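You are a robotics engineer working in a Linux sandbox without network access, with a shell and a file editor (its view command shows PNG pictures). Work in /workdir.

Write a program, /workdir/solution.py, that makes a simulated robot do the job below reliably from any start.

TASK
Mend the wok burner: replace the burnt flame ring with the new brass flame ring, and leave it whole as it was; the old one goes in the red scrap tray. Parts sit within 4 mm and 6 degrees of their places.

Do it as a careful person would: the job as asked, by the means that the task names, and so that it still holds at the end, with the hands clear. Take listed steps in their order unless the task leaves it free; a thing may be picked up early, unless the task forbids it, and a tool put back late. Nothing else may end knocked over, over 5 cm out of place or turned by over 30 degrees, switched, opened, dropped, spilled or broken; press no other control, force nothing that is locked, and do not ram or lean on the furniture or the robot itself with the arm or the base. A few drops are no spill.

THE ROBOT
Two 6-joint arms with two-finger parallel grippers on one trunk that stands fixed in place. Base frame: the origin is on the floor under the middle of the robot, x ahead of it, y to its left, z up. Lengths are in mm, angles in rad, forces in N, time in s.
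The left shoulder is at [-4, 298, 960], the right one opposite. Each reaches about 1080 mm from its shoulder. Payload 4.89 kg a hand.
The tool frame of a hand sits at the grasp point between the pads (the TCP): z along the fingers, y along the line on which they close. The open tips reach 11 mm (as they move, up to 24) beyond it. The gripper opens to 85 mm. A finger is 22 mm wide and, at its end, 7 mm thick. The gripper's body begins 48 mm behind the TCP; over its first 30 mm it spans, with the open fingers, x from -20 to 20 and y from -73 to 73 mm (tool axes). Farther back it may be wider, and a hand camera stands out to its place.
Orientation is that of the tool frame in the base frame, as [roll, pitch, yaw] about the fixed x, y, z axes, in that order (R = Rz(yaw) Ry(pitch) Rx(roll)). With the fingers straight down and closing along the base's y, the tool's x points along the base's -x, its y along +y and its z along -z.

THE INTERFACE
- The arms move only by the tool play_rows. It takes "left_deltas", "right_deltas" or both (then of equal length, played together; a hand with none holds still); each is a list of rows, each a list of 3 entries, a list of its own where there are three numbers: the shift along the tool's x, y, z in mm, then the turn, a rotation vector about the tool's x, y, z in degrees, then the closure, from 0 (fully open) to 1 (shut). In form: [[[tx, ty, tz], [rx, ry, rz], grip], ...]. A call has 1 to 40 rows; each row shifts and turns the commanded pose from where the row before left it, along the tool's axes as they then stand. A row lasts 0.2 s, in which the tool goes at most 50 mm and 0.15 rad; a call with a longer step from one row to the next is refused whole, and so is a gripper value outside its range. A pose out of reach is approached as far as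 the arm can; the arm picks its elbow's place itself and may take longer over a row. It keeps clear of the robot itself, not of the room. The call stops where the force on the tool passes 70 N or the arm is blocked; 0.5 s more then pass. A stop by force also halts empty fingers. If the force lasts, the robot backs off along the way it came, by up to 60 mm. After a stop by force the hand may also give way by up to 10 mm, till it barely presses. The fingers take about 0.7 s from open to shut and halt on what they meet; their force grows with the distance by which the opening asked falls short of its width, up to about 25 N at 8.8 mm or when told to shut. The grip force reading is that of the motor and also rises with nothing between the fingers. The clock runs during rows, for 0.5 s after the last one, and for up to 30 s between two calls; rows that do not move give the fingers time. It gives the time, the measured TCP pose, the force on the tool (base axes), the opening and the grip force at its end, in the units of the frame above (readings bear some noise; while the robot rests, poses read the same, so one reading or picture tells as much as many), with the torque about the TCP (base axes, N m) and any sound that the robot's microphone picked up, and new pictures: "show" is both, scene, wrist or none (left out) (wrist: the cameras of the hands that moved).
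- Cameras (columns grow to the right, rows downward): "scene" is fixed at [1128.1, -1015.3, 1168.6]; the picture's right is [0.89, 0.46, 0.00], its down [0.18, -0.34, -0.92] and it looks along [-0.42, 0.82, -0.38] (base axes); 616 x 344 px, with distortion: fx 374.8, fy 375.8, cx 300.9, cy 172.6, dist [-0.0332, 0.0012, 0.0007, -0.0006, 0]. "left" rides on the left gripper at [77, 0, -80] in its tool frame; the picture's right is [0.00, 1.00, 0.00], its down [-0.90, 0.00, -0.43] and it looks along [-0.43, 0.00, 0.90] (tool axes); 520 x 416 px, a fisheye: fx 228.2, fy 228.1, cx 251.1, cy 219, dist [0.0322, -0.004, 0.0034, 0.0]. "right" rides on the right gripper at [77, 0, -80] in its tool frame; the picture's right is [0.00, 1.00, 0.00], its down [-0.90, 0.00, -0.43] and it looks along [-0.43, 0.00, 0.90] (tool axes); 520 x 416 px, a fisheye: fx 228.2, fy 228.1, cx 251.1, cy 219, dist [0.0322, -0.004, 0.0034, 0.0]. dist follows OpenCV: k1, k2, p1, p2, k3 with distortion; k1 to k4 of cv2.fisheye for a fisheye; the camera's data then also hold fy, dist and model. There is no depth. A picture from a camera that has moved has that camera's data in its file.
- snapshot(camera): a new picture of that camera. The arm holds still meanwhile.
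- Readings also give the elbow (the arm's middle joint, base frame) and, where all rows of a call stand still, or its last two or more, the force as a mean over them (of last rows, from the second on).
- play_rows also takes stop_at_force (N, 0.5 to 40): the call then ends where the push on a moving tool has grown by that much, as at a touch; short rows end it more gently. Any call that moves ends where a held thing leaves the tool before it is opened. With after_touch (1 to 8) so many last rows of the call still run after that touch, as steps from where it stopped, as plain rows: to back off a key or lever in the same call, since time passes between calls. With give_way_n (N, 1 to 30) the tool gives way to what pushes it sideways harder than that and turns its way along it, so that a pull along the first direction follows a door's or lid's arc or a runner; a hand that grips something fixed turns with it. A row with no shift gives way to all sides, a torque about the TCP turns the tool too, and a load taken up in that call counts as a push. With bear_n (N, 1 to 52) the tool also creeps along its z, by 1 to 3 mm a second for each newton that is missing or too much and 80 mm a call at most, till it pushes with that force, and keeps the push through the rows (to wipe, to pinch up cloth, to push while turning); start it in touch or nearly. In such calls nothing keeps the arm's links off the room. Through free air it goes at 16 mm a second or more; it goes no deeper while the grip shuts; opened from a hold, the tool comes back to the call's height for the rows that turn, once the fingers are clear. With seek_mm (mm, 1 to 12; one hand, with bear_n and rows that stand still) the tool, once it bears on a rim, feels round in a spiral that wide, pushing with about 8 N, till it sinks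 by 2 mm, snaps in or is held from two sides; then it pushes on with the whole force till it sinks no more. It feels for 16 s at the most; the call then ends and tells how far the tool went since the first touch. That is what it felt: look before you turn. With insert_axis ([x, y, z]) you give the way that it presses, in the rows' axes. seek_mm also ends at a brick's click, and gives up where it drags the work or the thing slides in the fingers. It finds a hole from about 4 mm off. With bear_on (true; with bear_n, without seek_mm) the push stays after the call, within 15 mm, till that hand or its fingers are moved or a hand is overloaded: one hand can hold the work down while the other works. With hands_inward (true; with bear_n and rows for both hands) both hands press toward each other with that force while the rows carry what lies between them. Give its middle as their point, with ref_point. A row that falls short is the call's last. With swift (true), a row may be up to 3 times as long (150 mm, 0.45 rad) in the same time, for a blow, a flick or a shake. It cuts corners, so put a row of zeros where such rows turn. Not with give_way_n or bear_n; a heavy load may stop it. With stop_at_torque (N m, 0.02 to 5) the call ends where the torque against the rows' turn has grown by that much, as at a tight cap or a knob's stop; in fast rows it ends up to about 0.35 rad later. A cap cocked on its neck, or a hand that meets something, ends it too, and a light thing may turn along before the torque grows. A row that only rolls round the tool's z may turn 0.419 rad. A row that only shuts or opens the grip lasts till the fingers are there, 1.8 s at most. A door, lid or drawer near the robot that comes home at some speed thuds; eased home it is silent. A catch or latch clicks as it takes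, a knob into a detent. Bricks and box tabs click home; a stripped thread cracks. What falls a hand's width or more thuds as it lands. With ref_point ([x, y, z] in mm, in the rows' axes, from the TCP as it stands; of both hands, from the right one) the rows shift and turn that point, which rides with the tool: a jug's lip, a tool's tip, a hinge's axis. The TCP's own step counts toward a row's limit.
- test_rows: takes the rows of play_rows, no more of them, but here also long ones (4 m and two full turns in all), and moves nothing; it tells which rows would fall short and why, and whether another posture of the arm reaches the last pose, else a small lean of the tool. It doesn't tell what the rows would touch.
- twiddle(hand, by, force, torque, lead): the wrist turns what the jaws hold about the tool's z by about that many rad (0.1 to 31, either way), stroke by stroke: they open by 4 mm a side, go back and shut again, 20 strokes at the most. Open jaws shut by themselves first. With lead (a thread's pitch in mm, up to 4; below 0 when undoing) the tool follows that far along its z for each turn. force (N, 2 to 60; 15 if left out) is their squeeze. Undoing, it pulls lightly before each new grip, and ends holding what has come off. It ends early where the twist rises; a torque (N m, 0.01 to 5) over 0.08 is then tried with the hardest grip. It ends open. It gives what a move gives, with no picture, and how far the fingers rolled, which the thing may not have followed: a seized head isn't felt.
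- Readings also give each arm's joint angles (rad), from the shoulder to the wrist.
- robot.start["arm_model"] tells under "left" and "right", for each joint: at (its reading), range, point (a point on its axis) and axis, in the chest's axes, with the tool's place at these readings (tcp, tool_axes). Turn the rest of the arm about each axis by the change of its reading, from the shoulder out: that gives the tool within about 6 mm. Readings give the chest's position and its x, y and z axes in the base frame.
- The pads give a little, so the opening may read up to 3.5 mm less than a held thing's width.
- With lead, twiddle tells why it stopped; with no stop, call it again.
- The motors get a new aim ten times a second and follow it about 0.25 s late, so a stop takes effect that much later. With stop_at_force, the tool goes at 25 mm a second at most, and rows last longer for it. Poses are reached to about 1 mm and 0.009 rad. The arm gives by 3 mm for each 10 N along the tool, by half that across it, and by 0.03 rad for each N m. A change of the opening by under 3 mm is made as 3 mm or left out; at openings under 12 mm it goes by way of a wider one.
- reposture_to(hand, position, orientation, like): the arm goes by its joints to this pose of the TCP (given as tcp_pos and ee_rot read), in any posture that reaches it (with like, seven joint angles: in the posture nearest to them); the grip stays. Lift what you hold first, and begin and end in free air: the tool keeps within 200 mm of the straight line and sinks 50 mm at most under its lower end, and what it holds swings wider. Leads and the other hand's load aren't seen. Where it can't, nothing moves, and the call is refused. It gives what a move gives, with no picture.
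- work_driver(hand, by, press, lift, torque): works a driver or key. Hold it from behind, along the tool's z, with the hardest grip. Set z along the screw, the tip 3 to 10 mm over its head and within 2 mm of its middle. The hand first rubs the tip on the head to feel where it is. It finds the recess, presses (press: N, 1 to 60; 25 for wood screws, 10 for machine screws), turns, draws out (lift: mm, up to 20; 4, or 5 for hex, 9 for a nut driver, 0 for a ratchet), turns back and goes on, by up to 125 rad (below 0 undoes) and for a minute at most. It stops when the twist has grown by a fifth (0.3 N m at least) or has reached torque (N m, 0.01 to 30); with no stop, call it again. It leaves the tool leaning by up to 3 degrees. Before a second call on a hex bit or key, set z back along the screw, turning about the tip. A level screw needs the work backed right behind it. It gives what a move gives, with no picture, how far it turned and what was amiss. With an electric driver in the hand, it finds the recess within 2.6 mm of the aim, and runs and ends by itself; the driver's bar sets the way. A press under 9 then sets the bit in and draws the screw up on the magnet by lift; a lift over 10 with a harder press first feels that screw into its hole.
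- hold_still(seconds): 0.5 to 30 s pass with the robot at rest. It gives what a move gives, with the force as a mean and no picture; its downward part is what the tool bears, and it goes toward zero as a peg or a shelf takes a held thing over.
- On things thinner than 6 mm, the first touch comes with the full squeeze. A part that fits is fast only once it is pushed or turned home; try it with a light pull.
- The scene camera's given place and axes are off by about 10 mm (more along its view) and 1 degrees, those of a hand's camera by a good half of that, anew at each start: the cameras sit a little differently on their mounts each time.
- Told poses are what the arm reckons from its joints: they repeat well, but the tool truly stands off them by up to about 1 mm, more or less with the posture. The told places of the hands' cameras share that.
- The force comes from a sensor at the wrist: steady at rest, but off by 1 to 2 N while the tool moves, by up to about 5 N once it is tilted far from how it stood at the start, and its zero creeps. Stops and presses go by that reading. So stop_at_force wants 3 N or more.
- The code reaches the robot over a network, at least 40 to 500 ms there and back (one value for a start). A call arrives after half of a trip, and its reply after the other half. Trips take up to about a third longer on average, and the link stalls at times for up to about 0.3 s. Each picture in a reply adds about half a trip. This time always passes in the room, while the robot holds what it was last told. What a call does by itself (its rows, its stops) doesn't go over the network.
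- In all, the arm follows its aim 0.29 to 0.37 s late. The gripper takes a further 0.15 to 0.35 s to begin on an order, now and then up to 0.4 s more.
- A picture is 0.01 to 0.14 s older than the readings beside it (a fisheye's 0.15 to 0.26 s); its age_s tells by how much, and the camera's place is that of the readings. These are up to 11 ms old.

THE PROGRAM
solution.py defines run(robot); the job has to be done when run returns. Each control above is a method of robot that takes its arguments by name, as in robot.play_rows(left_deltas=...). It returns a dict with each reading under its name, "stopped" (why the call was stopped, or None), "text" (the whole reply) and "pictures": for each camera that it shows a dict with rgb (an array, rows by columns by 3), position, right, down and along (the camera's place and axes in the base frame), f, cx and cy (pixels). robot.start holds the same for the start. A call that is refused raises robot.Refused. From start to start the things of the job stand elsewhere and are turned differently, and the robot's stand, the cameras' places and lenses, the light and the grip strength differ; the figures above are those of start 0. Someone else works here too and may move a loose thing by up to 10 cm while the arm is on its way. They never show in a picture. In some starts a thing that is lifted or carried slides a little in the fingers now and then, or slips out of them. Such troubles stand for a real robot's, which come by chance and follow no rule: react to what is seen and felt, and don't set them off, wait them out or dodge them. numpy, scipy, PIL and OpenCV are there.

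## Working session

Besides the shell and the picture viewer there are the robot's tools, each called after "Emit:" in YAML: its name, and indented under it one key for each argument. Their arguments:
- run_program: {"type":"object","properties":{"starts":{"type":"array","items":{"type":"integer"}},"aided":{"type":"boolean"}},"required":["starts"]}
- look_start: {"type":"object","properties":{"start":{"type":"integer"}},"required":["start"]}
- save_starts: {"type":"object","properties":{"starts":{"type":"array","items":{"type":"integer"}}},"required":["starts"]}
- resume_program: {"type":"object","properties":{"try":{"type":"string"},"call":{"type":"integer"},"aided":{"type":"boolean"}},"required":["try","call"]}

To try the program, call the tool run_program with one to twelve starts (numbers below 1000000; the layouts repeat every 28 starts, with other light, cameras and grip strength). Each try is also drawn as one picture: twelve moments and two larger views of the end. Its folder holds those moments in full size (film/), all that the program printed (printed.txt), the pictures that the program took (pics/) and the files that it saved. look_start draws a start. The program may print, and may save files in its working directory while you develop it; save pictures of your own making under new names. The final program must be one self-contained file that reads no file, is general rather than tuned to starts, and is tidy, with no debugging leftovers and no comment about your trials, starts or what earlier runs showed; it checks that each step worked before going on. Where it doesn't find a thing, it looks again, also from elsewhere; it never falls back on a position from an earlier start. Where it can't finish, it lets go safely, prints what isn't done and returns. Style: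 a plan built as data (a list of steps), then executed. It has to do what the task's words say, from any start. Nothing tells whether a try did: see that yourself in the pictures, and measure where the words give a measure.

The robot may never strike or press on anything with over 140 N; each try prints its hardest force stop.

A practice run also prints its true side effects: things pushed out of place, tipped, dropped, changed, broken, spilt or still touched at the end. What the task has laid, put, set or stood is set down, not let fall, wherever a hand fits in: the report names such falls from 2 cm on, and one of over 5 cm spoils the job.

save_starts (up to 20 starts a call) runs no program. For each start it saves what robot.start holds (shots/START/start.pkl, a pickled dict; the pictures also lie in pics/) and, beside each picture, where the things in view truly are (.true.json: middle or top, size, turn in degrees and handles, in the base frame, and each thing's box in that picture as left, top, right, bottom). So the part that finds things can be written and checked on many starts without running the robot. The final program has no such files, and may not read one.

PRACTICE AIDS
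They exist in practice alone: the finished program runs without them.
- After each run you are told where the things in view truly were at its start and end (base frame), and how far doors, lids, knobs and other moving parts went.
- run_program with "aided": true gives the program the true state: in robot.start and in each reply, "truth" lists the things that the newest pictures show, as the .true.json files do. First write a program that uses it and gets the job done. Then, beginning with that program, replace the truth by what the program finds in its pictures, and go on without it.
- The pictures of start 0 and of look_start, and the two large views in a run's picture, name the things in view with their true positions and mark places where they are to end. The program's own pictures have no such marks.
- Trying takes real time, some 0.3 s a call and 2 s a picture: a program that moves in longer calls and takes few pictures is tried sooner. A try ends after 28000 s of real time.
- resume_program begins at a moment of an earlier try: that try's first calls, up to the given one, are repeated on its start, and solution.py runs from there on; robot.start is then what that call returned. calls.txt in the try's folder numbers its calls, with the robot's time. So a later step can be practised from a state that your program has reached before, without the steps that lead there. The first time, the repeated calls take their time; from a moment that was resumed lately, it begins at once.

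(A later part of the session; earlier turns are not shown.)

```bash
cd /workdir && ls && cat build.sh && wc -l src/*.py && cat src/a_head.py src/b_shapes.py
```

```text
build.sh
pics
runs
shots
solution.py
src
start0
tmp
tools
#!/bin/bash
cd /workdir
if [ "$1" = final ]; then cat src/*.py | grep -v '# dev$' > solution.py
else cat src/*.py tools/notes.py $1 tools/rec.py > solution.py; fi
python -c "import ast;ast.parse(open('solution.py').read())" && wc -l solution.py
   94 src/a_head.py
  263 src/b_shapes.py
  350 src/c_vision.py
  126 src/d_arm.py
  106 src/e_grasps.py
  269 src/f_cell.py
  401 src/g_job.py
 1609 total
"""Mend the wok burner: swap the burnt flame ring for the brass one.

The parts are found by fitting their known shapes to the edges in the hand cameras' pictures.
The job is a list of steps, each of which brings one part to one place and is checked by sight.
Poses are 4x4 matrices; lengths are in mm and angles in rad.
"""
from contextlib import suppress
from copy import copy
from dataclasses import dataclass, field, replace
from functools import cached_property, lru_cache
from itertools import chain, islice, product

import cv2
import numpy as np
from scipy.spatial.transform import Rotation

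TABLE = 740.0
UP = np.array([0.0, 0.0, 1.0])


class Failure(Exception):
    """A step cannot be done."""


class Mishap(Exception):
    """Something went otherwise than planned; the step can be tried again."""


# ---------------------------------------------------------------- poses

def shift(x=0.0, y=0.0, z=0.0):
    pose = np.eye(4)
    pose[:3, 3] = x, y, z
    return pose


def turn(x=0.0, y=0.0, z=0.0):
    """The pose that turns by this rotation vector."""
    pose = np.eye(4)
    pose[:3, :3] = cv2.Rodrigues(np.array([x, y, z], float))[0]
    return pose


def placed(position, axes):
    pose = np.eye(4)
    pose[:3, :3], pose[:3, 3] = axes, position
    return pose


def inverse(pose):
    return placed(-pose[:3, 3] @ pose[:3, :3], pose[:3, :3].T)


def carry(pose, points):
    return np.asarray(points, float) @ pose[:3, :3].T + pose[:3, 3]


def raised(pose, height):
    return shift(z=height) @ pose


def rotation_vector(pose):
    return Rotation.from_matrix(pose[:3, :3]).as_rotvec()


def bearing(vector):
    return np.arctan2(vector[1], vector[0])


def wrapped(angle):
    return (angle + np.pi) % (2 * np.pi) - np.pi


def angle_between(a, b):
    return np.arccos(np.clip(a @ b, -1, 1))


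def tilt(pose):
    return angle_between(pose[:3, 2], UP)


def is_level(pose):
    """Whether the pose's z axis points about straight up or down."""
    return abs(pose[2, 2]) > 0.99


def circle(count):
    return np.linspace(0, 2 * np.pi, count, endpoint=False)


def fingers_down(heading=0.0, pitch=0.0):
    """Tool axes with the camera behind the heading and the fingers swung toward it by pitch."""
    return turn(z=heading) @ turn(y=np.pi - pitch)


# ---------------------------------------------------------------- shapes

def rectangle(a0, a1, b0, b1):
    return [(a0, b0), (a1, b0), (a1, b1), (a0, b1)]


def spaced(a, b, step, inset=0.0):
    """Points about a step apart on the line from a to b, keeping off its ends by inset."""
    a, b = np.asarray(a, float), np.asarray(b, float)
    length = np.linalg.norm(b - a)
    inset = min(inset, length / 3)
    count = max(2, int(round((length - 2 * inset) / step)) + 1)
    return a + np.linspace(inset, length - inset, count)[:, None] * (b - a) / length


def outline_distance(outline, a, b):
    """Signed distance of points (a, b) from a polygon, negative inside."""
    nearest, inside = np.inf, False
    for (a0, b0), (a1, b1) in zip(outline, np.roll(outline, -1, 0)):
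        da, db = a1 - a0, b1 - b0
        along = np.clip(((a - a0) * da + (b - b0) * db) / (da * da + db * db), 0, 1)
        nearest = np.minimum(nearest, np.hypot(a - a0 - along * da, b - b0 - along * db))
        if db:
            inside = inside ^ (((b0 > b) != (b1 > b)) & (a < a0 + (b - b0) * da / db))
    return np.where(inside, -nearest, nearest)


class Solid:
    """An outline in the x-z plane, swept round z or, given half a width, spread along y."""

    CELL, PAD = 0.5, 40.0

    def __init__(self, outline, half=None, at=np.eye(4), plain=()):
        """plain lists the outline's corners that show no edge."""
        self.outline, self.half, self.at, self.plain = np.array(outline, float), half, at, plain
        self.raster = None

    def distance(self, points):
        if self.raster is None:
            outline = self.outline.copy()
            if self.half is None:
                outline[outline[:, 0] == 0, 0] = -self.PAD
            self.low, high = outline.min(0) - self.PAD, outline.max(0) + self.PAD
            a, b = (np.arange(*span, self.CELL) for span in zip(self.low, high))
            self.raster = np.float32(outline_distance(outline, a[:, None], b[None, :]))
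        x, y, z = np.moveaxis(carry(inverse(self.at), points), -1, 0)
        a = np.hypot(x, y) if self.half is None else x
        i, j = (np.clip((value - low) / self.CELL + 0.5, 0, size - 1).astype(int)
                for value, low, size in zip((a, z), self.low, self.raster.shape))
        flat = self.raster[i, j]
        return flat if self.half is None else np.maximum(flat, abs(y) - self.half)

    def edges(self):
        """Rows of a point on an edge and the edge's direction there."""
        corners = [corner for k, corner in enumerate(self.outline) if k not in self.plain]
        if self.half is None:
            rows = [(r * np.cos(a), r * np.sin(a), z, -np.sin(a), np.cos(a), 0)
                    for r, z in corners if r for a in circle(int(24 + 0.6 * r))]
            rows = np.reshape(rows, (-1, 6))
        else:
            lines = [((x, -self.half, z), (x, self.half, z)) for x, z in corners]
            lines += [((a[0], y, a[1]), (b[0], y, b[1])) for y in (-self.half, self.half)
                      for a, b in zip(self.outline, np.roll(self.outline, -1, 0))]
            rows = np.vstack([line_edge(a, b) for a, b in lines])
        return np.hstack([carry(self.at, rows[:, :3]), rows[:, 3:] @ self.at[:3, :3].T])

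    def skin(self, step):
        """Points all over the surface."""
        rim = np.vstack([spaced(a, b, step)
                         for a, b in zip(self.outline, np.roll(self.outline, -1, 0))])
        if self.half is None:
            points = [(r * np.cos(a), r * np.sin(a), z) for r, z in rim
                      for a in circle(int(6.3 * r / step) + 1)]
        else:
            low, high = self.outline.min(0), self.outline.max(0)
            face = np.mgrid[low[0]:high[0]:step, low[1]:high[1]:step].reshape(2, -1).T
            face = face[outline_distance(self.outline, *face.T) < -step / 3]
            across = spaced([-self.half], [self.half], step)[:, 0]
            points = [(x, y, z) for y in across for x, z in rim]
            points += [(x, y, z) for y in across[[0, -1]] for x, z in face]
        return carry(self.at, points)


def line_edge(a, b):
    length = np.linalg.norm(np.subtract(b, a))
    points = spaced(a, b, min(length / 6, 4 + length / 40) if length > 8 else 4, inset=2 + length / 20)
    return np.hstack([points, np.tile(np.subtract(b, a) / length, (len(points), 1))])


def rim_edges(half_x, half_y, at):
    """The four edges round a level rectangle."""
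    corners = carry(at, [(x, y, 0) for x, y in rectangle(-half_x, half_x, -half_y, half_y)])
    return np.vstack([line_edge(a, b) for a, b in zip(corners, np.roll(corners, -1, 0))])


class Shape:
    """The form of a thing. It looks the same when turned by period about z; 0 means round."""

    def __init__(self, solids, period, hue=None, holes=(), marks=(), edges=None, step=7.0,
                 lies=(np.eye(4),)):
        """hue is that of its paint, if it has any; marks are edges beside those of its solids.

        lies lists the turns in which it lies steady on the table.
        """
        self.solids, self.holes, self.period, self.hue = solids, holes, period, hue
        self.skin = np.vstack([solid.skin(step) for solid in solids])
        for hole in holes:
            self.skin = self.skin[hole.distance(self.skin) > 0]
        self.low, self.high = self.skin.min(0), self.skin.max(0)
        self.middle = (self.low + self.high) / 2
        self.radius = np.hypot(*self.skin[:, :2].T).max()
        rows = np.vstack([*(edges or [solid.edges() for solid in solids]), *marks])
        rows = rows[self.distance(rows[:, :3]) > -0.6]
        self.edges, self.tangents = rows[:, :3], rows[:, 3:]
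        self.rests = list(map(self.lowered, lies))

    def lowered(self, axes):
        """The pose, turned like that, that touches the table with its middle over the origin."""
        pose = axes @ shift(*-self.middle)
        return raised(pose, TABLE - carry(pose, self.skin)[:, 2].min())

    def laid(self, pose):
        """The pose nearest to this one in which it lies steady on the table."""
        if not self.period and not is_level(pose):
            pose = pose @ turn(z=bearing(pose[2]))
        rest = max(self.rests, key=lambda rest: rest[2, :3] @ pose[2, :3])
        yaw = bearing((pose @ inverse(rest))[:, 0])
        return shift(*carry(pose, self.middle)[:2]) @ turn(z=yaw) @ rest

    def leanings(self):
        """Poses on the table with all kinds of slant, about 14 degrees apart."""
        return [self.lowered(turn(y=slant) @ turn(z=spin)) for slant in np.linspace(0, np.pi, 14)
                for spin in circle(1 + int(26 * np.sin(slant) * bool(self.period)))]

    def distance(self, points):
        """Signed distance of points from the surface, told as far as Solid.PAD."""
        near = np.all((points > self.low - Solid.PAD) & (points < self.high + Solid.PAD), axis=-1)
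        result = np.full(near.shape, Solid.PAD)
        if near.any():
            points = points[near]
            whole = np.min([solid.distance(points) for solid in self.solids], axis=0)
            result[near] = np.max([whole, *(-hole.distance(points) for hole in self.holes)], axis=0)
        return np.minimum(result, Solid.PAD)

    def alike(self, pose, other, distance, angle):
        """Whether two poses of this shape differ by less than that distance and angle."""
        change = inverse(other) @ pose
        yaw = wrapped(bearing(change[:3, 0]) * 2 * np.pi / self.period) if self.period else 0
        return (np.linalg.norm(carry(change, self.middle) - self.middle) < distance
                and angle_between(change[:3, 2], UP) < angle
                and abs(yaw) * self.period / (2 * np.pi) < angle)


SOCKETS = [turn(z=a) @ shift(104, 0, 85) for a in circle(3)]
SLOTS = [shift(0, y, 27) for y in (0, -65, 65)]
RING_SEAT, SHIELD_SEAT, CAP_SEAT = shift(z=60), shift(z=66.2), shift(z=82)
TRAY_FLOOR = 4.0
OVER = turn(x=np.pi)

FRAME = Shape(
    [Solid(rectangle(96.8, 111, 47.2, 62)),
     Solid([(0, 50.7), (56, 50.7), (56, 60), (19.5, 60), (19.5, 67), (0, 67)], plain=(3, 4)),
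     Solid(rectangle(-146, -124, 14, 38), 11),
     *(Solid(outline, half, turn(z=a)) for a in circle(3) for outline, half in [
         (rectangle(86, 122, 46, 85), 14),
         (rectangle(50, 90, 42, 50.7), 7),
         ([(113, 0), (127.3, 0), (118, 46), (97.5, 46)], 8.2)])],
    period=2 * np.pi, hue=3.55, marks=[rim_edges(11, 7, socket) for socket in SOCKETS],
    holes=[Solid(rectangle(-11, 11, -22, 10), 7, socket) for socket in SOCKETS])
SUPPORT = Shape(
    [Solid([(-14, 0), (-10, 0), (-9.3, -18.7), (-7.5, -20), (7.5, -20), (9.3, -18.7), (10, 0),
            (14.6, 0), (16.9, 46.2), (12.7, 50.2), (-55.8, 25.9), (-55.8, 16), (-14, 16.5)], 5.9)],
    period=2 * np.pi, marks=[line_edge((-14.4, -6, 40.6), (-14.4, 6, 40.6))],
    lies=[turn(y=-0.64), turn(y=1.52), turn(x=np.pi / 2), turn(x=-np.pi / 2), turn(y=-2.8)])
RING_BODY = [Solid([(21.3, 0), (52, 0), (52, 6.3), (44, 6.3), (44, 20.3), (42, 22), (23.5, 22),
                    (21.8, 20.3)], plain=(3, 5, 6))]
BURNT_RING = Shape(RING_BODY, period=0, lies=[np.eye(4), OVER])
BRASS_RING = Shape(RING_BODY, period=0, hue=0.87, lies=[np.eye(4), OVER])
SHIELD = Shape(
    [Solid([(45, 0), (78, 0), (78, 30), (73.8, 30), (73.8, 3.4), (45, 3.4)], plain=(4,))], period=0)
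CAP = Shape(
    [Solid([(0, -9), (20, -9), (20, 0), (25.8, 0), (25.8, 13), (14, 16), (0, 17)], plain=(2, 5))],
    period=0, lies=[np.eye(4), turn(y=-np.pi / 2), OVER])
BLOCK = Shape([Solid(rectangle(-37.5, 37.5, 0, 27), 95.2)], period=np.pi, hue=0.45,
              marks=[rim_edges(10.7, 6.5, slot) for slot in SLOTS],
              holes=[Solid(rectangle(-10.7, 10.7, -22, 10), 6.5, slot) for slot in SLOTS])
TRAY = Shape(
    [Solid([(-74, 0), (74, 0), (74, 21.5), (70, 21.5), (70, 4), (-70, 4), (-70, 21.5), (-74, 21.5)], 84),
     *(Solid(rectangle(80, 84, 0, 21.5), 74, turn(z=a)) for a in (np.pi / 2, -np.pi / 2))],
    period=np.pi, hue=0.0,
    edges=[rim_edges(74, 84, shift(z=21.5)), rim_edges(74, 84, shift(z=2)),
           rim_edges(70, 80, shift(z=21.5))])
TABLE_TOP = Shape([Solid(rectangle(-600, 600, -0.1, 0), 350)], period=np.pi, step=50.0,
                  edges=[rim_edges(600, 350, np.eye(4))])
PAGE = shift(-96, 0, 0) @ turn(y=-1.086)
PANELS = [((1, -210), (1, 210)), ((141, -200), (141, 200)), ((298, -210), (298, 210)),
          *(((1, y), (298, y)) for y in (-210, 210)), ((8, 100), (271, 100)), ((8, -51), (141, -51))]
LEAFLET = Shape([Solid([(-96, 0), (96, 0), (43, 264)], 210)], period=2 * np.pi, step=12.0,
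                edges=[line_edge(*carry(PAGE, [(*a, 0), (*b, 0)])) for a, b in PANELS]
                + [Solid([(41, 0)], at=PAGE @ shift(70, -127)).edges()])


def fingertip_reach(opening):
    """How far the fingertips reach beyond the TCP."""
    return np.sqrt(57 ** 2 - (opening / 2 - 5.5) ** 2) - 32.6


@lru_cache(maxsize=None)
def hand_skin(opening, step):
    """Points on the gripper, the hand camera and the wrist, in the tool's frame."""
    pad, tip = opening / 2, fingertip_reach(opening)
    finger = [(pad, tip), (pad + 7, tip), (pad + 13, tip - 6), (pad + 13, tip - 45), (pad, tip - 45)]
    links = [(pad + 2, tip - 42), (pad + 30, tip - 44), (72, -67), (72, -92), (10, -92)]
    solids = [Solid(outline, half, turn(z=side * np.pi / 2)) for side in (-1, 1)
              for outline, half in ((finger, 11), (links, 19))]
    solids += [Solid(rectangle(-20, 20, -100, -48), 40),
               Solid([(0, -240), (45, -240), (40, -100), (0, -100)]),
               Solid(rectangle(63, 100, -113, -80), 25),
               Solid(rectangle(-60, -35, -122, -82), 20)]
    wrist = Solid([(0, -320), (70, -320), (70, -200), (0, -200)])
    return np.vstack([*(solid.skin(step) for solid in solids), wrist.skin(20.0)])


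@dataclass(eq=False)
class Thing:
    """Something on the table or in the hand. Its pose is given in its parent's frame, if any."""

    name: str
    shape: Shape
    local: np.ndarray = None
    parent: 'Thing' = None

    @property
    def pose(self):
        return self.local if self.parent is None else self.parent.pose @ self.local

    @property
    def root(self):
        return self if self.parent is None else self.parent.root

    @property
    def middle(self):
        return carry(self.pose, self.shape.middle)

    def put(self, pose, parent):
        self.parent = parent
        self.local = pose if parent is None else inverse(parent.pose) @ pose

    def rides_on(self, other):
        return self is other or (self.parent is not None and self.parent.rides_on(other))

    def distance(self, points):
        return self.shape.distance(carry(inverse(self.pose), points))


def distance_to(things, points):
    """Distance of points from the nearest of the things."""
    nearest = np.full(points.shape[:-1], Solid.PAD)
    for thing in things:
        nearest = np.minimum(nearest, thing.distance(points))
    return nearest
```

```bash
cd /workdir && cat src/c_vision.py
```

```text
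# ---------------------------------------------------------------- sight

MOUNT = placed((77, 0, -80), np.array([[0, 1, 0], [-0.90279, 0, -0.43008], [-0.43008, 0, 0.90279]]).T)


@dataclass(eq=False)
class Camera:
    """A hand camera and its pose in the tool's frame, as far as that has been measured."""

    mount: np.ndarray = field(default_factory=MOUNT.copy)


def blurred(image, sigma):
    return cv2.GaussianBlur(image, (0, 0), sigma)


def sampled(image, pixels):
    pixels = pixels.astype(np.float32)
    return np.float32(cv2.remap(image, pixels[..., 0], pixels[..., 1], cv2.INTER_LINEAR,
                                borderMode=cv2.BORDER_REPLICATE))


class Picture:
    """A picture of a hand camera, with the edges and colours in it."""

    DIRECTIONS, VOTE = 12, 16

    def __init__(self, data, camera, opening):
        axes = Rotation.from_matrix(np.transpose([data['right'], data['down'], data['along']]))
        self.tool = placed(data['position'], axes.as_matrix()) @ inverse(MOUNT)
        self.data, self.camera = data, camera
        self.size = data['rgb'].shape[:2]
        self.depth = self.free_depth(int(np.clip(round(opening), 0, 85)))
        image = blurred(data['rgb'].astype(np.float32), 0.7)
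        self.slopes = [np.int16(cv2.Sobel(image, -1, *order).round()) for order in ((1, 0), (0, 1))]
        grain = np.median(np.linalg.norm(self.slopes[0], axis=2)[self.depth > 1000])
        self.faint = np.float32(1.5 * grain + 0.096 * blurred(image.mean(2), 2.5))
        self.edge_maps = None

    @property
    def pose(self):
        return self.tool @ self.camera.mount

    def from_hand(self):
        """The same picture with its place given in the tool's frame."""
        picture = copy(self)
        picture.tool = np.eye(4)
        return picture

    def without(self, things, printed):
        """The same picture, blind to the things' edges and to all of the printed ones among them."""
        points, tangents = visible_edges(self, things, things)
        lines = self.project(points[:, None] + np.linspace(-5, 5, 9)[:, None] * tangents[:, None])
        directions = bearing((lines[:, -1] - lines[:, 0]).T)
        rows, columns = self.cells(lines[:, :, None] + list(product(range(-2, 3), repeat=2)))
        known = abs(np.cos(self.steepest()[1][rows, columns] - directions[:, None, None])) < 0.3
        blind = np.zeros(self.size, np.uint8)
        for thing in set(printed) & set(things):
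            blind[self.cells(self.project(carry(thing.pose, thing.shape.skin)))] = 1
        blind = cv2.morphologyEx(blind, cv2.MORPH_CLOSE, np.ones((21, 21)))
        blind[rows[known], columns[known]] = 1
        picture = copy(self)
        picture.faint, picture.edge_maps = self.faint + np.float32(1e4) * blind, None
        return picture

    def steepest(self):
        """For each pixel, the steepest slope of colour and its direction."""
        du, dv = np.float32(self.slopes)
        uu, uv, vv = (blurred((a * b).sum(2), 1.0) for a, b in ((du, du), (du, dv), (dv, dv)))
        return np.sqrt(np.hypot(uu - vv, 2 * uv)), np.arctan2(2 * uv, uu - vv) / 2

    @cached_property
    def colour(self):
        """For each pixel, its tint against the picture's usual one; the angle is the hue."""
        levels = np.log(blurred(self.data['rgb'].astype(np.float32), 0.7) + 10)
        levels -= np.median(levels[self.depth > 1000], axis=0)
        return np.complex64(levels @ np.exp(1j * circle(3)) * (self.depth > 1000))

    def pixels(self, local):
        """Where points that are given in the camera's frame show."""
        data = self.data
        off_axis = np.hypot(local[..., 0], local[..., 1]) + 1e-9
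        angle = np.arctan2(off_axis, local[..., 2])
        bent = angle * np.polyval([*data['dist'][::-1], 1], angle ** 2)
        return (local[..., :2] * (bent / off_axis)[..., None] * (data['f'], data['fy'])
                + (data['cx'], data['cy']))

    def project(self, points):
        return self.pixels(carry(inverse(self.pose), points))

    def cells(self, pixels):
        """Row and column indices of pixels, held within the picture."""
        return tuple(np.clip(pixels[..., 1 - k] + 0.5, 0, self.size[k] - 1).astype(np.int16)
                     for k in (0, 1))

    def free_depth(self, opening):
        """How far each pixel sees before the hand is in the way; 0 outside the lens's view."""
        hand = hand_skin(opening, 2.0)
        palm = (abs(hand[:, 1]) < opening / 2 + 1) & (hand[:, 2] > -56) & (hand[:, 2] < -47)
        local = carry(inverse(self.camera.mount), hand[~palm])
        local = local[local[:, 2] > 30]
        depth = np.full(self.size, 1e4, np.float32)
        np.minimum.at(depth, self.cells(self.pixels(local)), np.linalg.norm(local, axis=1))
        depth = cv2.dilate(cv2.erode(depth, np.ones((9, 9))), np.ones((7, 7)))
        rows, columns = np.indices(depth.shape)
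        depth[np.hypot(columns - self.data['cx'], rows - self.data['cy']) > 246] = 0
        depth[:5] = depth[-5:] = depth[:, :5] = depth[:, -5:] = 0
        return depth

    def shows(self, points, things=()):
        """Which points are in view, hidden neither by the hand nor by the things."""
        back = self.pose[:3, 3] - points
        length = np.linalg.norm(back, axis=-1)
        seen = length < self.depth[self.cells(self.project(points))]
        along = np.r_[1.2:12:1.2, 12:125:3.5][:, None]
        for thing in things:
            rays = points[seen, None] + along * (back[seen] / length[seen, None])[:, None]
            seen[seen] = thing.distance(rays).min(1) > -0.3
        return seen

    def strength(self, slope, faint):
        """0 for a slope of brightness that may be mere grain, up to 1 for a clear edge."""
        return np.clip((slope / faint - 1) / 1.5, 0, 1)

    def crossings(self, points, tangents, width):
        """The edges that run alongside the projected edge points, within width pixels.

        Gives for each point how its crosswise place in the picture changes as the point moves,
        and the crosswise offsets and strengths of the edges beside it.
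        """
        pixels = self.project(points)
        change = self.project(points[:, None] + 0.1 * np.eye(3)) - pixels[:, None]
        along = np.einsum('nk,nkj->nj', tangents, change)
        along /= np.linalg.norm(along, axis=1, keepdims=True) + 1e-12
        across = along[:, ::-1] * (-1, 1)
        offsets = np.arange(-round(width) - 1, round(width) + 1.5)
        line = pixels[:, None] + offsets[:, None] * across[:, None]
        du, dv = (sum(sampled(slope, line + k * along[:, None]) for k in (-1.5, 0, 1.5)) / 3
                  for slope in self.slopes)
        slope, astray = (np.linalg.norm(du * way[:, :1, None] + dv * way[:, 1:, None], axis=2)
                         for way in (across, along))
        before, here, after = slope[:, :-2], slope[:, 1:-1], slope[:, 2:]
        peak = (here >= before) & (here > after) & (here > 1.8 * astray[:, 1:-1])
        fine = 0.5 * (before - after) / np.minimum(before - 2 * here + after, -1e-6)
        strength = peak * self.strength(here, sampled(self.faint, line[:, 1:-1]))
        best = np.argsort(-strength * np.log1p(here / 8), axis=1)[:, :int(2 + width / 3)]
        return (10 * np.einsum('nkj,nj->nk', change, across),
                np.take_along_axis(offsets[1:-1] + fine * peak, best, 1),
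                np.take_along_axis(strength, best, 1))

    def bears_out(self, points, tangents):
        """For each edge point, from 0 to 1, how well the picture shows an edge just there."""
        if not len(points):
            return np.zeros(0)
        _, offsets, strengths = self.crossings(points, tangents, 3)
        return (strengths * np.exp(-0.5 * offsets ** 2)).max(1)

    def edge_evidence(self, cells, directions):
        """How much more than their surroundings these pixels look like edges of these directions."""
        if self.edge_maps is None:
            slope, normal = self.steepest()
            ridge = slope > blurred(slope, 2.0) * 1.1
            strength = ridge * self.strength(slope, self.faint) * (self.depth > 1000)
            maps = [strength * (abs(np.cos(normal - a / 2)) < 0.3) for a in circle(self.DIRECTIONS)]
            maps = [blurred(cv2.dilate(m.astype(np.float32), np.ones((4, 4))), 1.5) for m in maps]
            self.edge_maps = np.int8(self.VOTE * (maps - blurred(np.mean(maps, axis=0), 6.0)))
        angle = np.arctan2(directions[..., 1], directions[..., 0])
        return self.edge_maps[(np.round(angle * self.DIRECTIONS / np.pi).astype(int)
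                               % self.DIRECTIONS, *cells)]

    def paint_evidence(self, cells, hue):
        """How much these pixels look like paint of this hue."""
        colour = self.colour[cells]
        likeness = np.exp(-(wrapped(np.angle(colour) - hue) / 0.35) ** 2)
        return np.int8(self.VOTE * np.clip(abs(colour) / 0.3, 0, 1) * likeness)


def visible_edges(picture, things, scene):
    """The things' edge points that the picture shows, and the edges' directions there."""
    points = np.vstack([carry(thing.pose, thing.shape.edges) for thing in things])
    tangents = np.vstack([thing.shape.tangents @ thing.pose[:3, :3].T for thing in things])
    seen = picture.shows(points, scene)
    return points[seen], tangents[seen]


def agreement(pictures, things, scene):
    """The share of the things' visible edges that the pictures bear out."""
    found = [picture.bears_out(*visible_edges(picture, things, scene)) for picture in pictures]
    return sum(map(np.sum, found)) / (sum(map(len, found)) + 5)


def twist_rows(rates, points, about):
    """How the points' crosswise offsets change with a shift and a turn in the frame about."""
    return np.hstack([rates @ about[:3, :3], np.cross(points - about[:3, 3], rates) @ about[:3, :3]])


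def best_twist(rows, offsets, strengths, sofar, guesses, blurs):
    """The twist that best brings edge points onto the edges found beside them.

    Twists are in units of their expected spread. Each guess is improved while the blur shrinks.
    """
    for blur in blurs:
        miss = offsets - (guesses @ rows.T)[..., None]
        likeness = strengths * np.exp(-0.5 * (miss / blur) ** 2)
        total = likeness.sum(2) + 0.15
        weights = likeness.sum(2) / total / (blur + 0.5) ** 2
        pull = (likeness * miss).sum(2) / total / (blur + 0.5) ** 2
        merit = np.log(likeness.max(2) + 0.15).sum(1) / 3 - ((guesses + sofar) ** 2).sum(1) / 2
        stiffness = (weights[:, None] * rows.T) @ rows + np.eye(len(sofar))
        guesses = guesses + np.linalg.solve(stiffness, (pull @ rows - guesses - sofar)[..., None])[..., 0]
    return guesses[merit.argmax()]


def fit(pictures, scene, free, camera=None):
    """Moves things till their edges lie on those in the pictures.

    free lists (thing, frame, spread): how far the thing may shift along and turn about the axes
    of that frame. A camera that is given has its mount fitted as well.
    """
    spread = np.concatenate([spread for _, _, spread in free] + [[5] * 3 + [0.012] * 3] * bool(camera))
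    origins = [thing.pose for thing, _, _ in free]
    mount = camera.mount if camera else None
    twist = np.zeros(len(spread))
    for reach, count in ((2.5, 48), (0.5, 12), (0, 1)):
        found = []
        for picture, (k, (thing, about, _)) in product(pictures, enumerate(free)):
            points, tangents = visible_edges(picture, [thing], scene)
            if not len(points):
                continue
            rates = picture.crossings(points, tangents, 1)[0]
            rows = np.zeros((len(points), len(spread)))
            rows[:, 6 * k:6 * k + 6] = twist_rows(rates, points, about)
            if camera:
                rows[:, -6:] = -twist_rows(rates, points, picture.pose)
            found.append((picture, points, tangents, rows * spread))
        if not found:
            return
        rows = np.vstack([item[3] for item in found])
        width = np.clip(reach * np.percentile(np.linalg.norm(rows, axis=1), 80), 3, 30)
        offsets, strengths = (np.vstack(part) for part in zip(*(
            picture.crossings(points, tangents, width)[1:] for picture, points, tangents, _ in found)))
        guesses = np.random.default_rng(0).normal(size=(count, len(spread))) * reach / 2.5
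        guesses[0] = 0
        some = slice(None, None, 1 + len(rows) * count // 40000)
        blurs = np.geomspace(max(width / 6, 1.0), 0.7 + reach / 4, 10)
        twist += best_twist(rows[some], offsets[some], strengths[some], twist, guesses, blurs)
        moves = [shift(*move[:3]) @ turn(*move[3:]) for move in (twist * spread).reshape(-1, 6)]
        for (thing, about, _), origin, move in zip(free, origins, moves):
            thing.put(about @ move @ inverse(about) @ origin, thing.parent)
        if camera:
            camera.mount = mount @ moves[-1]


class Evidence:
    """What several pictures tell of edges and paint at the points of a grid over the table.

    The grid has layers, one above the other. Things are sought at so many levels of them.
    """

    LAYER = 6.0

    def __init__(self, pictures, centre, half, cell, levels=1):
        self.pictures, self.cell, self.levels = pictures, cell, levels
        self.cells, self.changes, self.stacks = {}, {}, {}
        x, y = (middle + np.arange(-half, half + 1, cell) for middle in centre[:2])
        self.grid = np.stack(np.meshgrid(x, y, [0], indexing='ij'), -1)[:, :, 0]

    def pixels(self, picture, layer):
        return picture.project(self.grid + (TABLE + layer * self.LAYER) * UP)

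    def plane(self, picture, layer, sought):
        """One picture's evidence in a layer, for an edge's direction (a tuple) or for a hue."""
        if (picture, layer) not in self.cells:
            self.cells[picture, layer] = picture.cells(self.pixels(picture, layer))
        cells, storey = self.cells[picture, layer], layer // 12 * 12 + 4
        if not isinstance(sought, tuple):
            return picture.paint_evidence(cells, sought)
        if (picture, storey) not in self.changes:
            here, above = (self.pixels(picture, storey + k) for k in (0, self.cell / self.LAYER))
            self.changes[picture, storey] = np.float32([*np.gradient(here, axis=(0, 1)), above - here])
        return picture.edge_evidence(cells, np.tensordot(np.float32(sought), self.changes[picture, storey], 1))

    def stack(self, first, sought):
        """The evidence of all pictures at each level, from the first layer up."""
        base = first - first % self.levels
        if (base, sought) not in self.stacks:
            self.stacks[base, sought] = np.int16([
                np.sum([self.plane(picture, layer, sought) for picture in self.pictures], axis=0)
                for layer in range(base, base + 2 * self.levels - 1)])
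        return self.stacks[base, sought][first - base:first - base + self.levels]

    def votes(self, points, sought):
        """For each shift over the grid, the mean evidence for what is sought at these points."""
        size = len(self.grid)
        total = np.zeros((self.levels, size, size), np.int16)
        cells = np.round((points - TABLE * UP) / (self.cell, self.cell, self.LAYER)).astype(int)
        for (i, j, first), kind in zip(cells.tolist(), sought):
            if max(abs(i), abs(j)) < size:
                total[:, max(-i, 0):size - i, max(-j, 0):size - j] += (
                    self.stack(first, kind)[:, max(i, 0):size + i, max(j, 0):size + j])
        return total / np.float32(len(points))

    def candidates(self, thing, scene, poses, count, possible):
        """The likeliest poses of a thing: the given ones, turned about z and moved over the grid."""
        group, shape, ranked = [other for other in scene if other.rides_on(thing)], thing.shape, []
        yaws = circle(int(np.pi * np.linalg.norm(shape.high - shape.middle) / self.cell * 0.8))
        for pose in poses:
            thing.put(pose, None)
            points, tangents, paint = from_above(group, 120 if self.levels == 1 else 45)
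            for yaw in yaws[(yaws <= shape.period) | (not is_level(pose))]:
                spin = turn(z=yaw)
                score = self.votes(carry(spin, points), rounded_directions(carry(spin, tangents)))
                if shape.hue is not None:
                    score += self.votes(carry(spin, paint), [shape.hue] * len(paint)) / 2
                best = score.max(0)
                peaks = np.argwhere(best >= cv2.dilate(best, np.ones((9, 9))))
                for i, j in peaks[np.argsort(-best[tuple(peaks.T)])[:3 * count // self.levels + 2]]:
                    offset = self.grid[i, j] + score[:, i, j].argmax() * self.LAYER * UP
                    ranked.append((best[i, j], shift(*offset) @ spin @ pose))
        chosen = []
        for _, pose in sorted(ranked, key=lambda item: -item[0])[:2500]:
            known = any(shape.alike(pose, other, 0.3 * shape.radius, 0.45) for other in chosen)
            if not known and possible(pose):
                chosen.append(pose)
                if len(chosen) == count:
                    break
        return chosen


def rounded_directions(tangents):
    """The tangents as tuples, each rounded to one of a few directions."""
    x, y, z = (tangents * np.where(tangents[:, 1:2] > 0, 1, -1)).T
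    yaw, rise = np.round(np.arctan2(y, x) / 0.26) * 0.26, np.round(np.arcsin(z) / 0.35) * 0.35
    return zip(np.cos(yaw) * np.cos(rise), np.sin(yaw) * np.cos(rise), np.sin(rise))


def from_above(group, count):
    """Some points on edges, their directions, and some painted points, all open to the sky."""
    def open_ones(points):
        free = np.flatnonzero(distance_to(group, points[:, None] + np.r_[1.5:90:3][:, None] * UP).min(1) > 0.2)
        return free[np.linspace(0, len(free) - 1, min(len(free), count)).astype(int)]

    points = np.vstack([carry(thing.pose, thing.shape.edges) for thing in group])
    tangents = np.vstack([thing.shape.tangents @ thing.pose[:3, :3].T for thing in group])
    flat = abs(tangents[:, 2]) < 0.93
    points, tangents = points[flat], tangents[flat]
    paint = carry(group[0].pose, group[0].shape.skin)
    keep = open_ones(points)
    return points[keep], tangents[keep], paint[open_ones(paint)[::3]]
```

```bash
cd /workdir && cat src/d_arm.py src/e_grasps.py
```

```text
# ---------------------------------------------------------------- the arm

class Arm:
    """One arm: what it can reach, and its moves in terms of poses of the tool."""

    FULL_OPENING = 85.0

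    def __init__(self, robot, side):
        self.robot, self.side, self.reading = robot, side, robot.start
        self.outward = 1 if side == 'left' else -1
        self.base = np.add(robot.start['chest position'], robot.start['arm_model'][side]['point'][0])
        self.aim = self.measured
        self.asked_opening = min(self.opening, self.FULL_OPENING)
        self.camera = Camera()
        self.skews = []

    @property
    def measured(self):
        axes = Rotation.from_euler('xyz', self.reading[self.side + '_ee_rot']).as_matrix()
        return placed(self.reading[self.side + '_tcp_pos'], axes)

    @property
    def position(self):
        """The TCP as read, less the reading's steady offset from the cameras' told places."""
        return self.measured[:3, 3] - np.median(self.skews, axis=0)

    @property
    def force(self):
        return np.array(self.reading[self.side + '_contact_force'])

    @property
    def opening(self):
        return self.reading[self.side + '_width']

    def posture(self, pose):
        """The first joint's angle, the span from shoulder to wrist and the last joint's angle."""
        wrist = pose[:3, 3] - 242 * pose[:3, 2] - self.base
        pan = bearing(wrist) + self.outward * np.arcsin(134 / max(np.hypot(*wrist[:2]), 134))
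        ahead = np.array([np.cos(pan), np.sin(pan), 0])
        link = np.cross(pose[:3, 2], np.cross(UP, ahead))
        link /= np.linalg.norm(link)
        span = np.hypot((wrist - 100 * link) @ ahead, (wrist - 100 * link)[2])
        return pan, span, np.arctan2(link @ pose[:3, 1], -link @ pose[:3, 0])

    def reaches(self, pose, spare=0.0):
        _, span, roll = self.posture(pose)
        off_base = np.linalg.norm((pose[:3, 3] - self.base)[:2])
        return (260 + spare < span < 808 - spare and abs(roll) < 2.95 - spare / 100
                and off_base > 320 + spare and pose[0, 3] > 320)

    def swing(self, pose):
        """The heading, unwound as the last joint has it, and the lean off straight down."""
        pan, _, roll = self.posture(pose)
        slant = pose @ inverse(fingers_down())
        _, _, z, w = Rotation.from_matrix(slant[:3, :3]).as_quat()
        heading = pan - roll + wrapped(2 * np.arctan2(z, w) - pan + roll)
        return np.r_[heading, rotation_vector(turn(z=-heading) @ slant)]

    def drawn_in(self, pose):
        """The pose, moved toward the shoulder if the arm is too short for it."""
        inward = (self.base - pose[:3, 3]) * (1, 1, 0)
        for _ in range(2):
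            excess = max(self.posture(pose)[1] - 810, 0)
            pose = shift(*inward * excess / np.linalg.norm(inward)) @ pose
        return pose

    def path(self, start, goal, step):
        """Poses from start to goal, one for each row, that keep the joints off their stops."""
        a, b = self.swing(start), self.swing(goal)
        way = goal[:3, 3] - start[:3, 3]
        count = int(max(np.linalg.norm(way) / step, np.linalg.norm(b - a) / 0.13)) + 1
        poses = [start]
        for share in np.linspace(0, 1, count + 1)[1:]:
            heading, *lean = a + share * (b - a)
            pose = shift(*start[:3, 3] + share * way) @ turn(z=heading) @ turn(*lean) @ fingers_down()
            pose = self.drawn_in(pose)
            stride = (pose - poses[-1])[:3, 3]
            poses += [shift(*-stride / 2) @ pose, pose] if np.linalg.norm(stride) > 49 else [pose]
        return poses[1:]

    def play(self, poses, **options):
        """Goes through the poses, a row for each, and tells whether it got through unstopped."""
        closure = 1 - self.asked_opening / self.FULL_OPENING
        for first in range(0, len(poses), 40):
            chunk = poses[first:first + 40]
            steps = [inverse(a) @ b for a, b in zip([self.aim, *chunk], chunk)]
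            rows = [[step[:3, 3].tolist(), np.degrees(rotation_vector(step)).tolist(), closure]
                    for step in steps]
            self.reading = self.robot.play_rows(**{self.side + '_deltas': rows}, **options)
            if self.reading['stopped'] or 'out of reach' in self.reading['text']:
                self.aim = self.measured
                return False
            self.aim = chunk[-1]
        return True

    def move(self, *goals, step=40.0):
        """Goes through the goals and comes to rest."""
        poses = [self.aim]
        for goal in goals:
            poses += self.path(poses[-1], goal, step)
        return self.play(poses[1:] + poses[-1:] * 2)

    def feel(self, way, force, step):
        """Shifts the tool by way until it touches, and tells how much of the way is left."""
        start, length = self.aim, np.linalg.norm(way)
        if self.play(self.path(start, shift(*way) @ start, step), stop_at_force=force):
            return 0.0
        gone = (self.aim - start)[:3, 3] @ way / length
        self.aim = shift(*way * gone / length) @ start
        return length - gone

    def set_opening(self, opening):
        self.asked_opening = opening
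        self.play([self.aim])

    def rest(self):
        self.play([self.aim] * 2)

    def look(self):
        data = self.robot.snapshot(camera=self.side)['pictures'][self.side]
        picture = Picture(data, self.camera, self.opening)
        self.aim = picture.tool
        self.skews.append((self.measured - picture.tool)[:3, 3])
        return picture



# ---------------------------------------------------------------- grasps, places and steps

@dataclass(eq=False)
class Grasp:
    """The tool's pose in a part's frame, the opening to come with and the part's width there.

    Grasps of one kind differ only by a turn about a round part's axis.
    """

    pose: np.ndarray
    opening: int
    width: float
    cost: float
    kind: tuple


def wall_grasps(radius, top, lowest, opening, width, pitches):
    """One finger inside a round wall and one outside, their lowest corners at that height."""
    for azimuth, side, pitch in product(circle(24), (-1, 1), pitches):
        height = lowest + fingertip_reach(width) * np.cos(pitch) + 11 * abs(np.sin(pitch))
        pose = (turn(z=azimuth) @ shift(radius - 1.3 * abs(pitch), 0, top)
                @ fingers_down(side * np.pi / 2, pitch) @ shift(z=(top - height) / np.cos(pitch)))
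        yield Grasp(pose, opening, width, 4 * abs(pitch), (side, pitch))


def cap_grasps():
    """Across the cap's rim."""
    for heading, pitch in product(circle(24), (0, 0.25, -0.25, 0.785, -0.785, 1.57, -1.57)):
        tips = shift(8 * np.sin(pitch), 0, 1.7 + 11 * abs(np.sin(pitch)))
        pose = turn(z=heading) @ tips @ fingers_down(0, pitch) @ shift(z=-fingertip_reach(51.6))
        yield Grasp(pose, 72, 51.6, 4 * abs(pitch), (pitch,))


def from_below(grasps, top):
    """The like grasps of a part that lies upside down, with that height of it on the table."""
    for grasp in grasps:
        yield replace(grasp, pose=shift(z=top) @ OVER @ grasp.pose, cost=grasp.cost + 4,
                      kind=(*grasp.kind, -1))


def support_grasps():
    """By the faces or, for a support that lies flat, from the arm's tip to the outer edge."""
    for heading, pitch in product((np.pi, 0), wrapped(circle(40))):
        pose = shift(-5, 0, 24) @ fingers_down(heading, pitch) @ shift(z=-9)
        yield Grasp(pose, 34, 12.0, 2 * abs(pitch) + 1.5 * (heading == 0), (heading, pitch))
    for heading, side, pitch, depth in product((np.pi / 2, -np.pi / 2), (-1, 1), (0.7, 0.85, 1.57), (4, 1.5)):
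        axes = fingers_down(heading, side * pitch)
        tips = -20.2, np.sign(axes[1, 2]) * (depth - 11 * np.cos(pitch)), 21 - 11 * np.cos(pitch)
        pose = shift(*tips) @ axes @ shift(z=-fingertip_reach(71.5))
        yield Grasp(pose, 85, 71.5, 9 - depth / 2, (heading, side, pitch, depth))


@lru_cache(maxsize=None)
def grasps_of(shape):
    """The ways to hold a part of this shape, best first."""
    if shape is SUPPORT:
        grasps = support_grasps()
    elif shape is CAP:
        grasps = chain(cap_grasps(), from_below(cap_grasps(), 16))
    elif shape is SHIELD:
        grasps = wall_grasps(75.5, 30, 8, 26, 4.9, (0, 0.25, -0.25, 0.6, -0.6))
    else:
        pitches = 0, 0.15, 0.3, 0.45, 0.6, 0.75
        grasps = chain(wall_grasps(31.1, 22, 8, 42, 25.5, pitches),
                       from_below(wall_grasps(35.1, 22, 8, 50, 33.8, pitches), 22))
    return sorted(grasps, key=lambda grasp: grasp.cost)


def backed(tool, distance):
    """The tool drawn back along its pads, as nearly upward as they allow."""
    way = UP - tool[:3, 1] * tool[2, 1]
    return shift(*way * distance / np.linalg.norm(way)) @ tool


@dataclass(eq=False)
class Place:
    """Poses for a part, best first, in the frame of the thing that takes it (or else the base's).

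    depth is how far the part sinks into a fitting place; any_yaw lets it stand turned any way.
    """

    name: str
    on: Thing
    poses: list
    depth: float = 0.0
    any_yaw: bool = False

    def in_base(self, pose):
        return pose if self.on is None else self.on.pose @ pose

    def holds(self, part):
        slack = 3.5 if self.depth else 15.0
        return any(part.shape.alike(self.in_base(pose), part.pose, slack, 0.09) for pose in self.poses)


@dataclass
class Step:
    """Bring a part to a place; without one, set it aside on the table."""

    part: Thing
    place: Place = None

    def __str__(self):
        return f'put the {self.part.name} {self.place.name if self.place else "aside"}'
```

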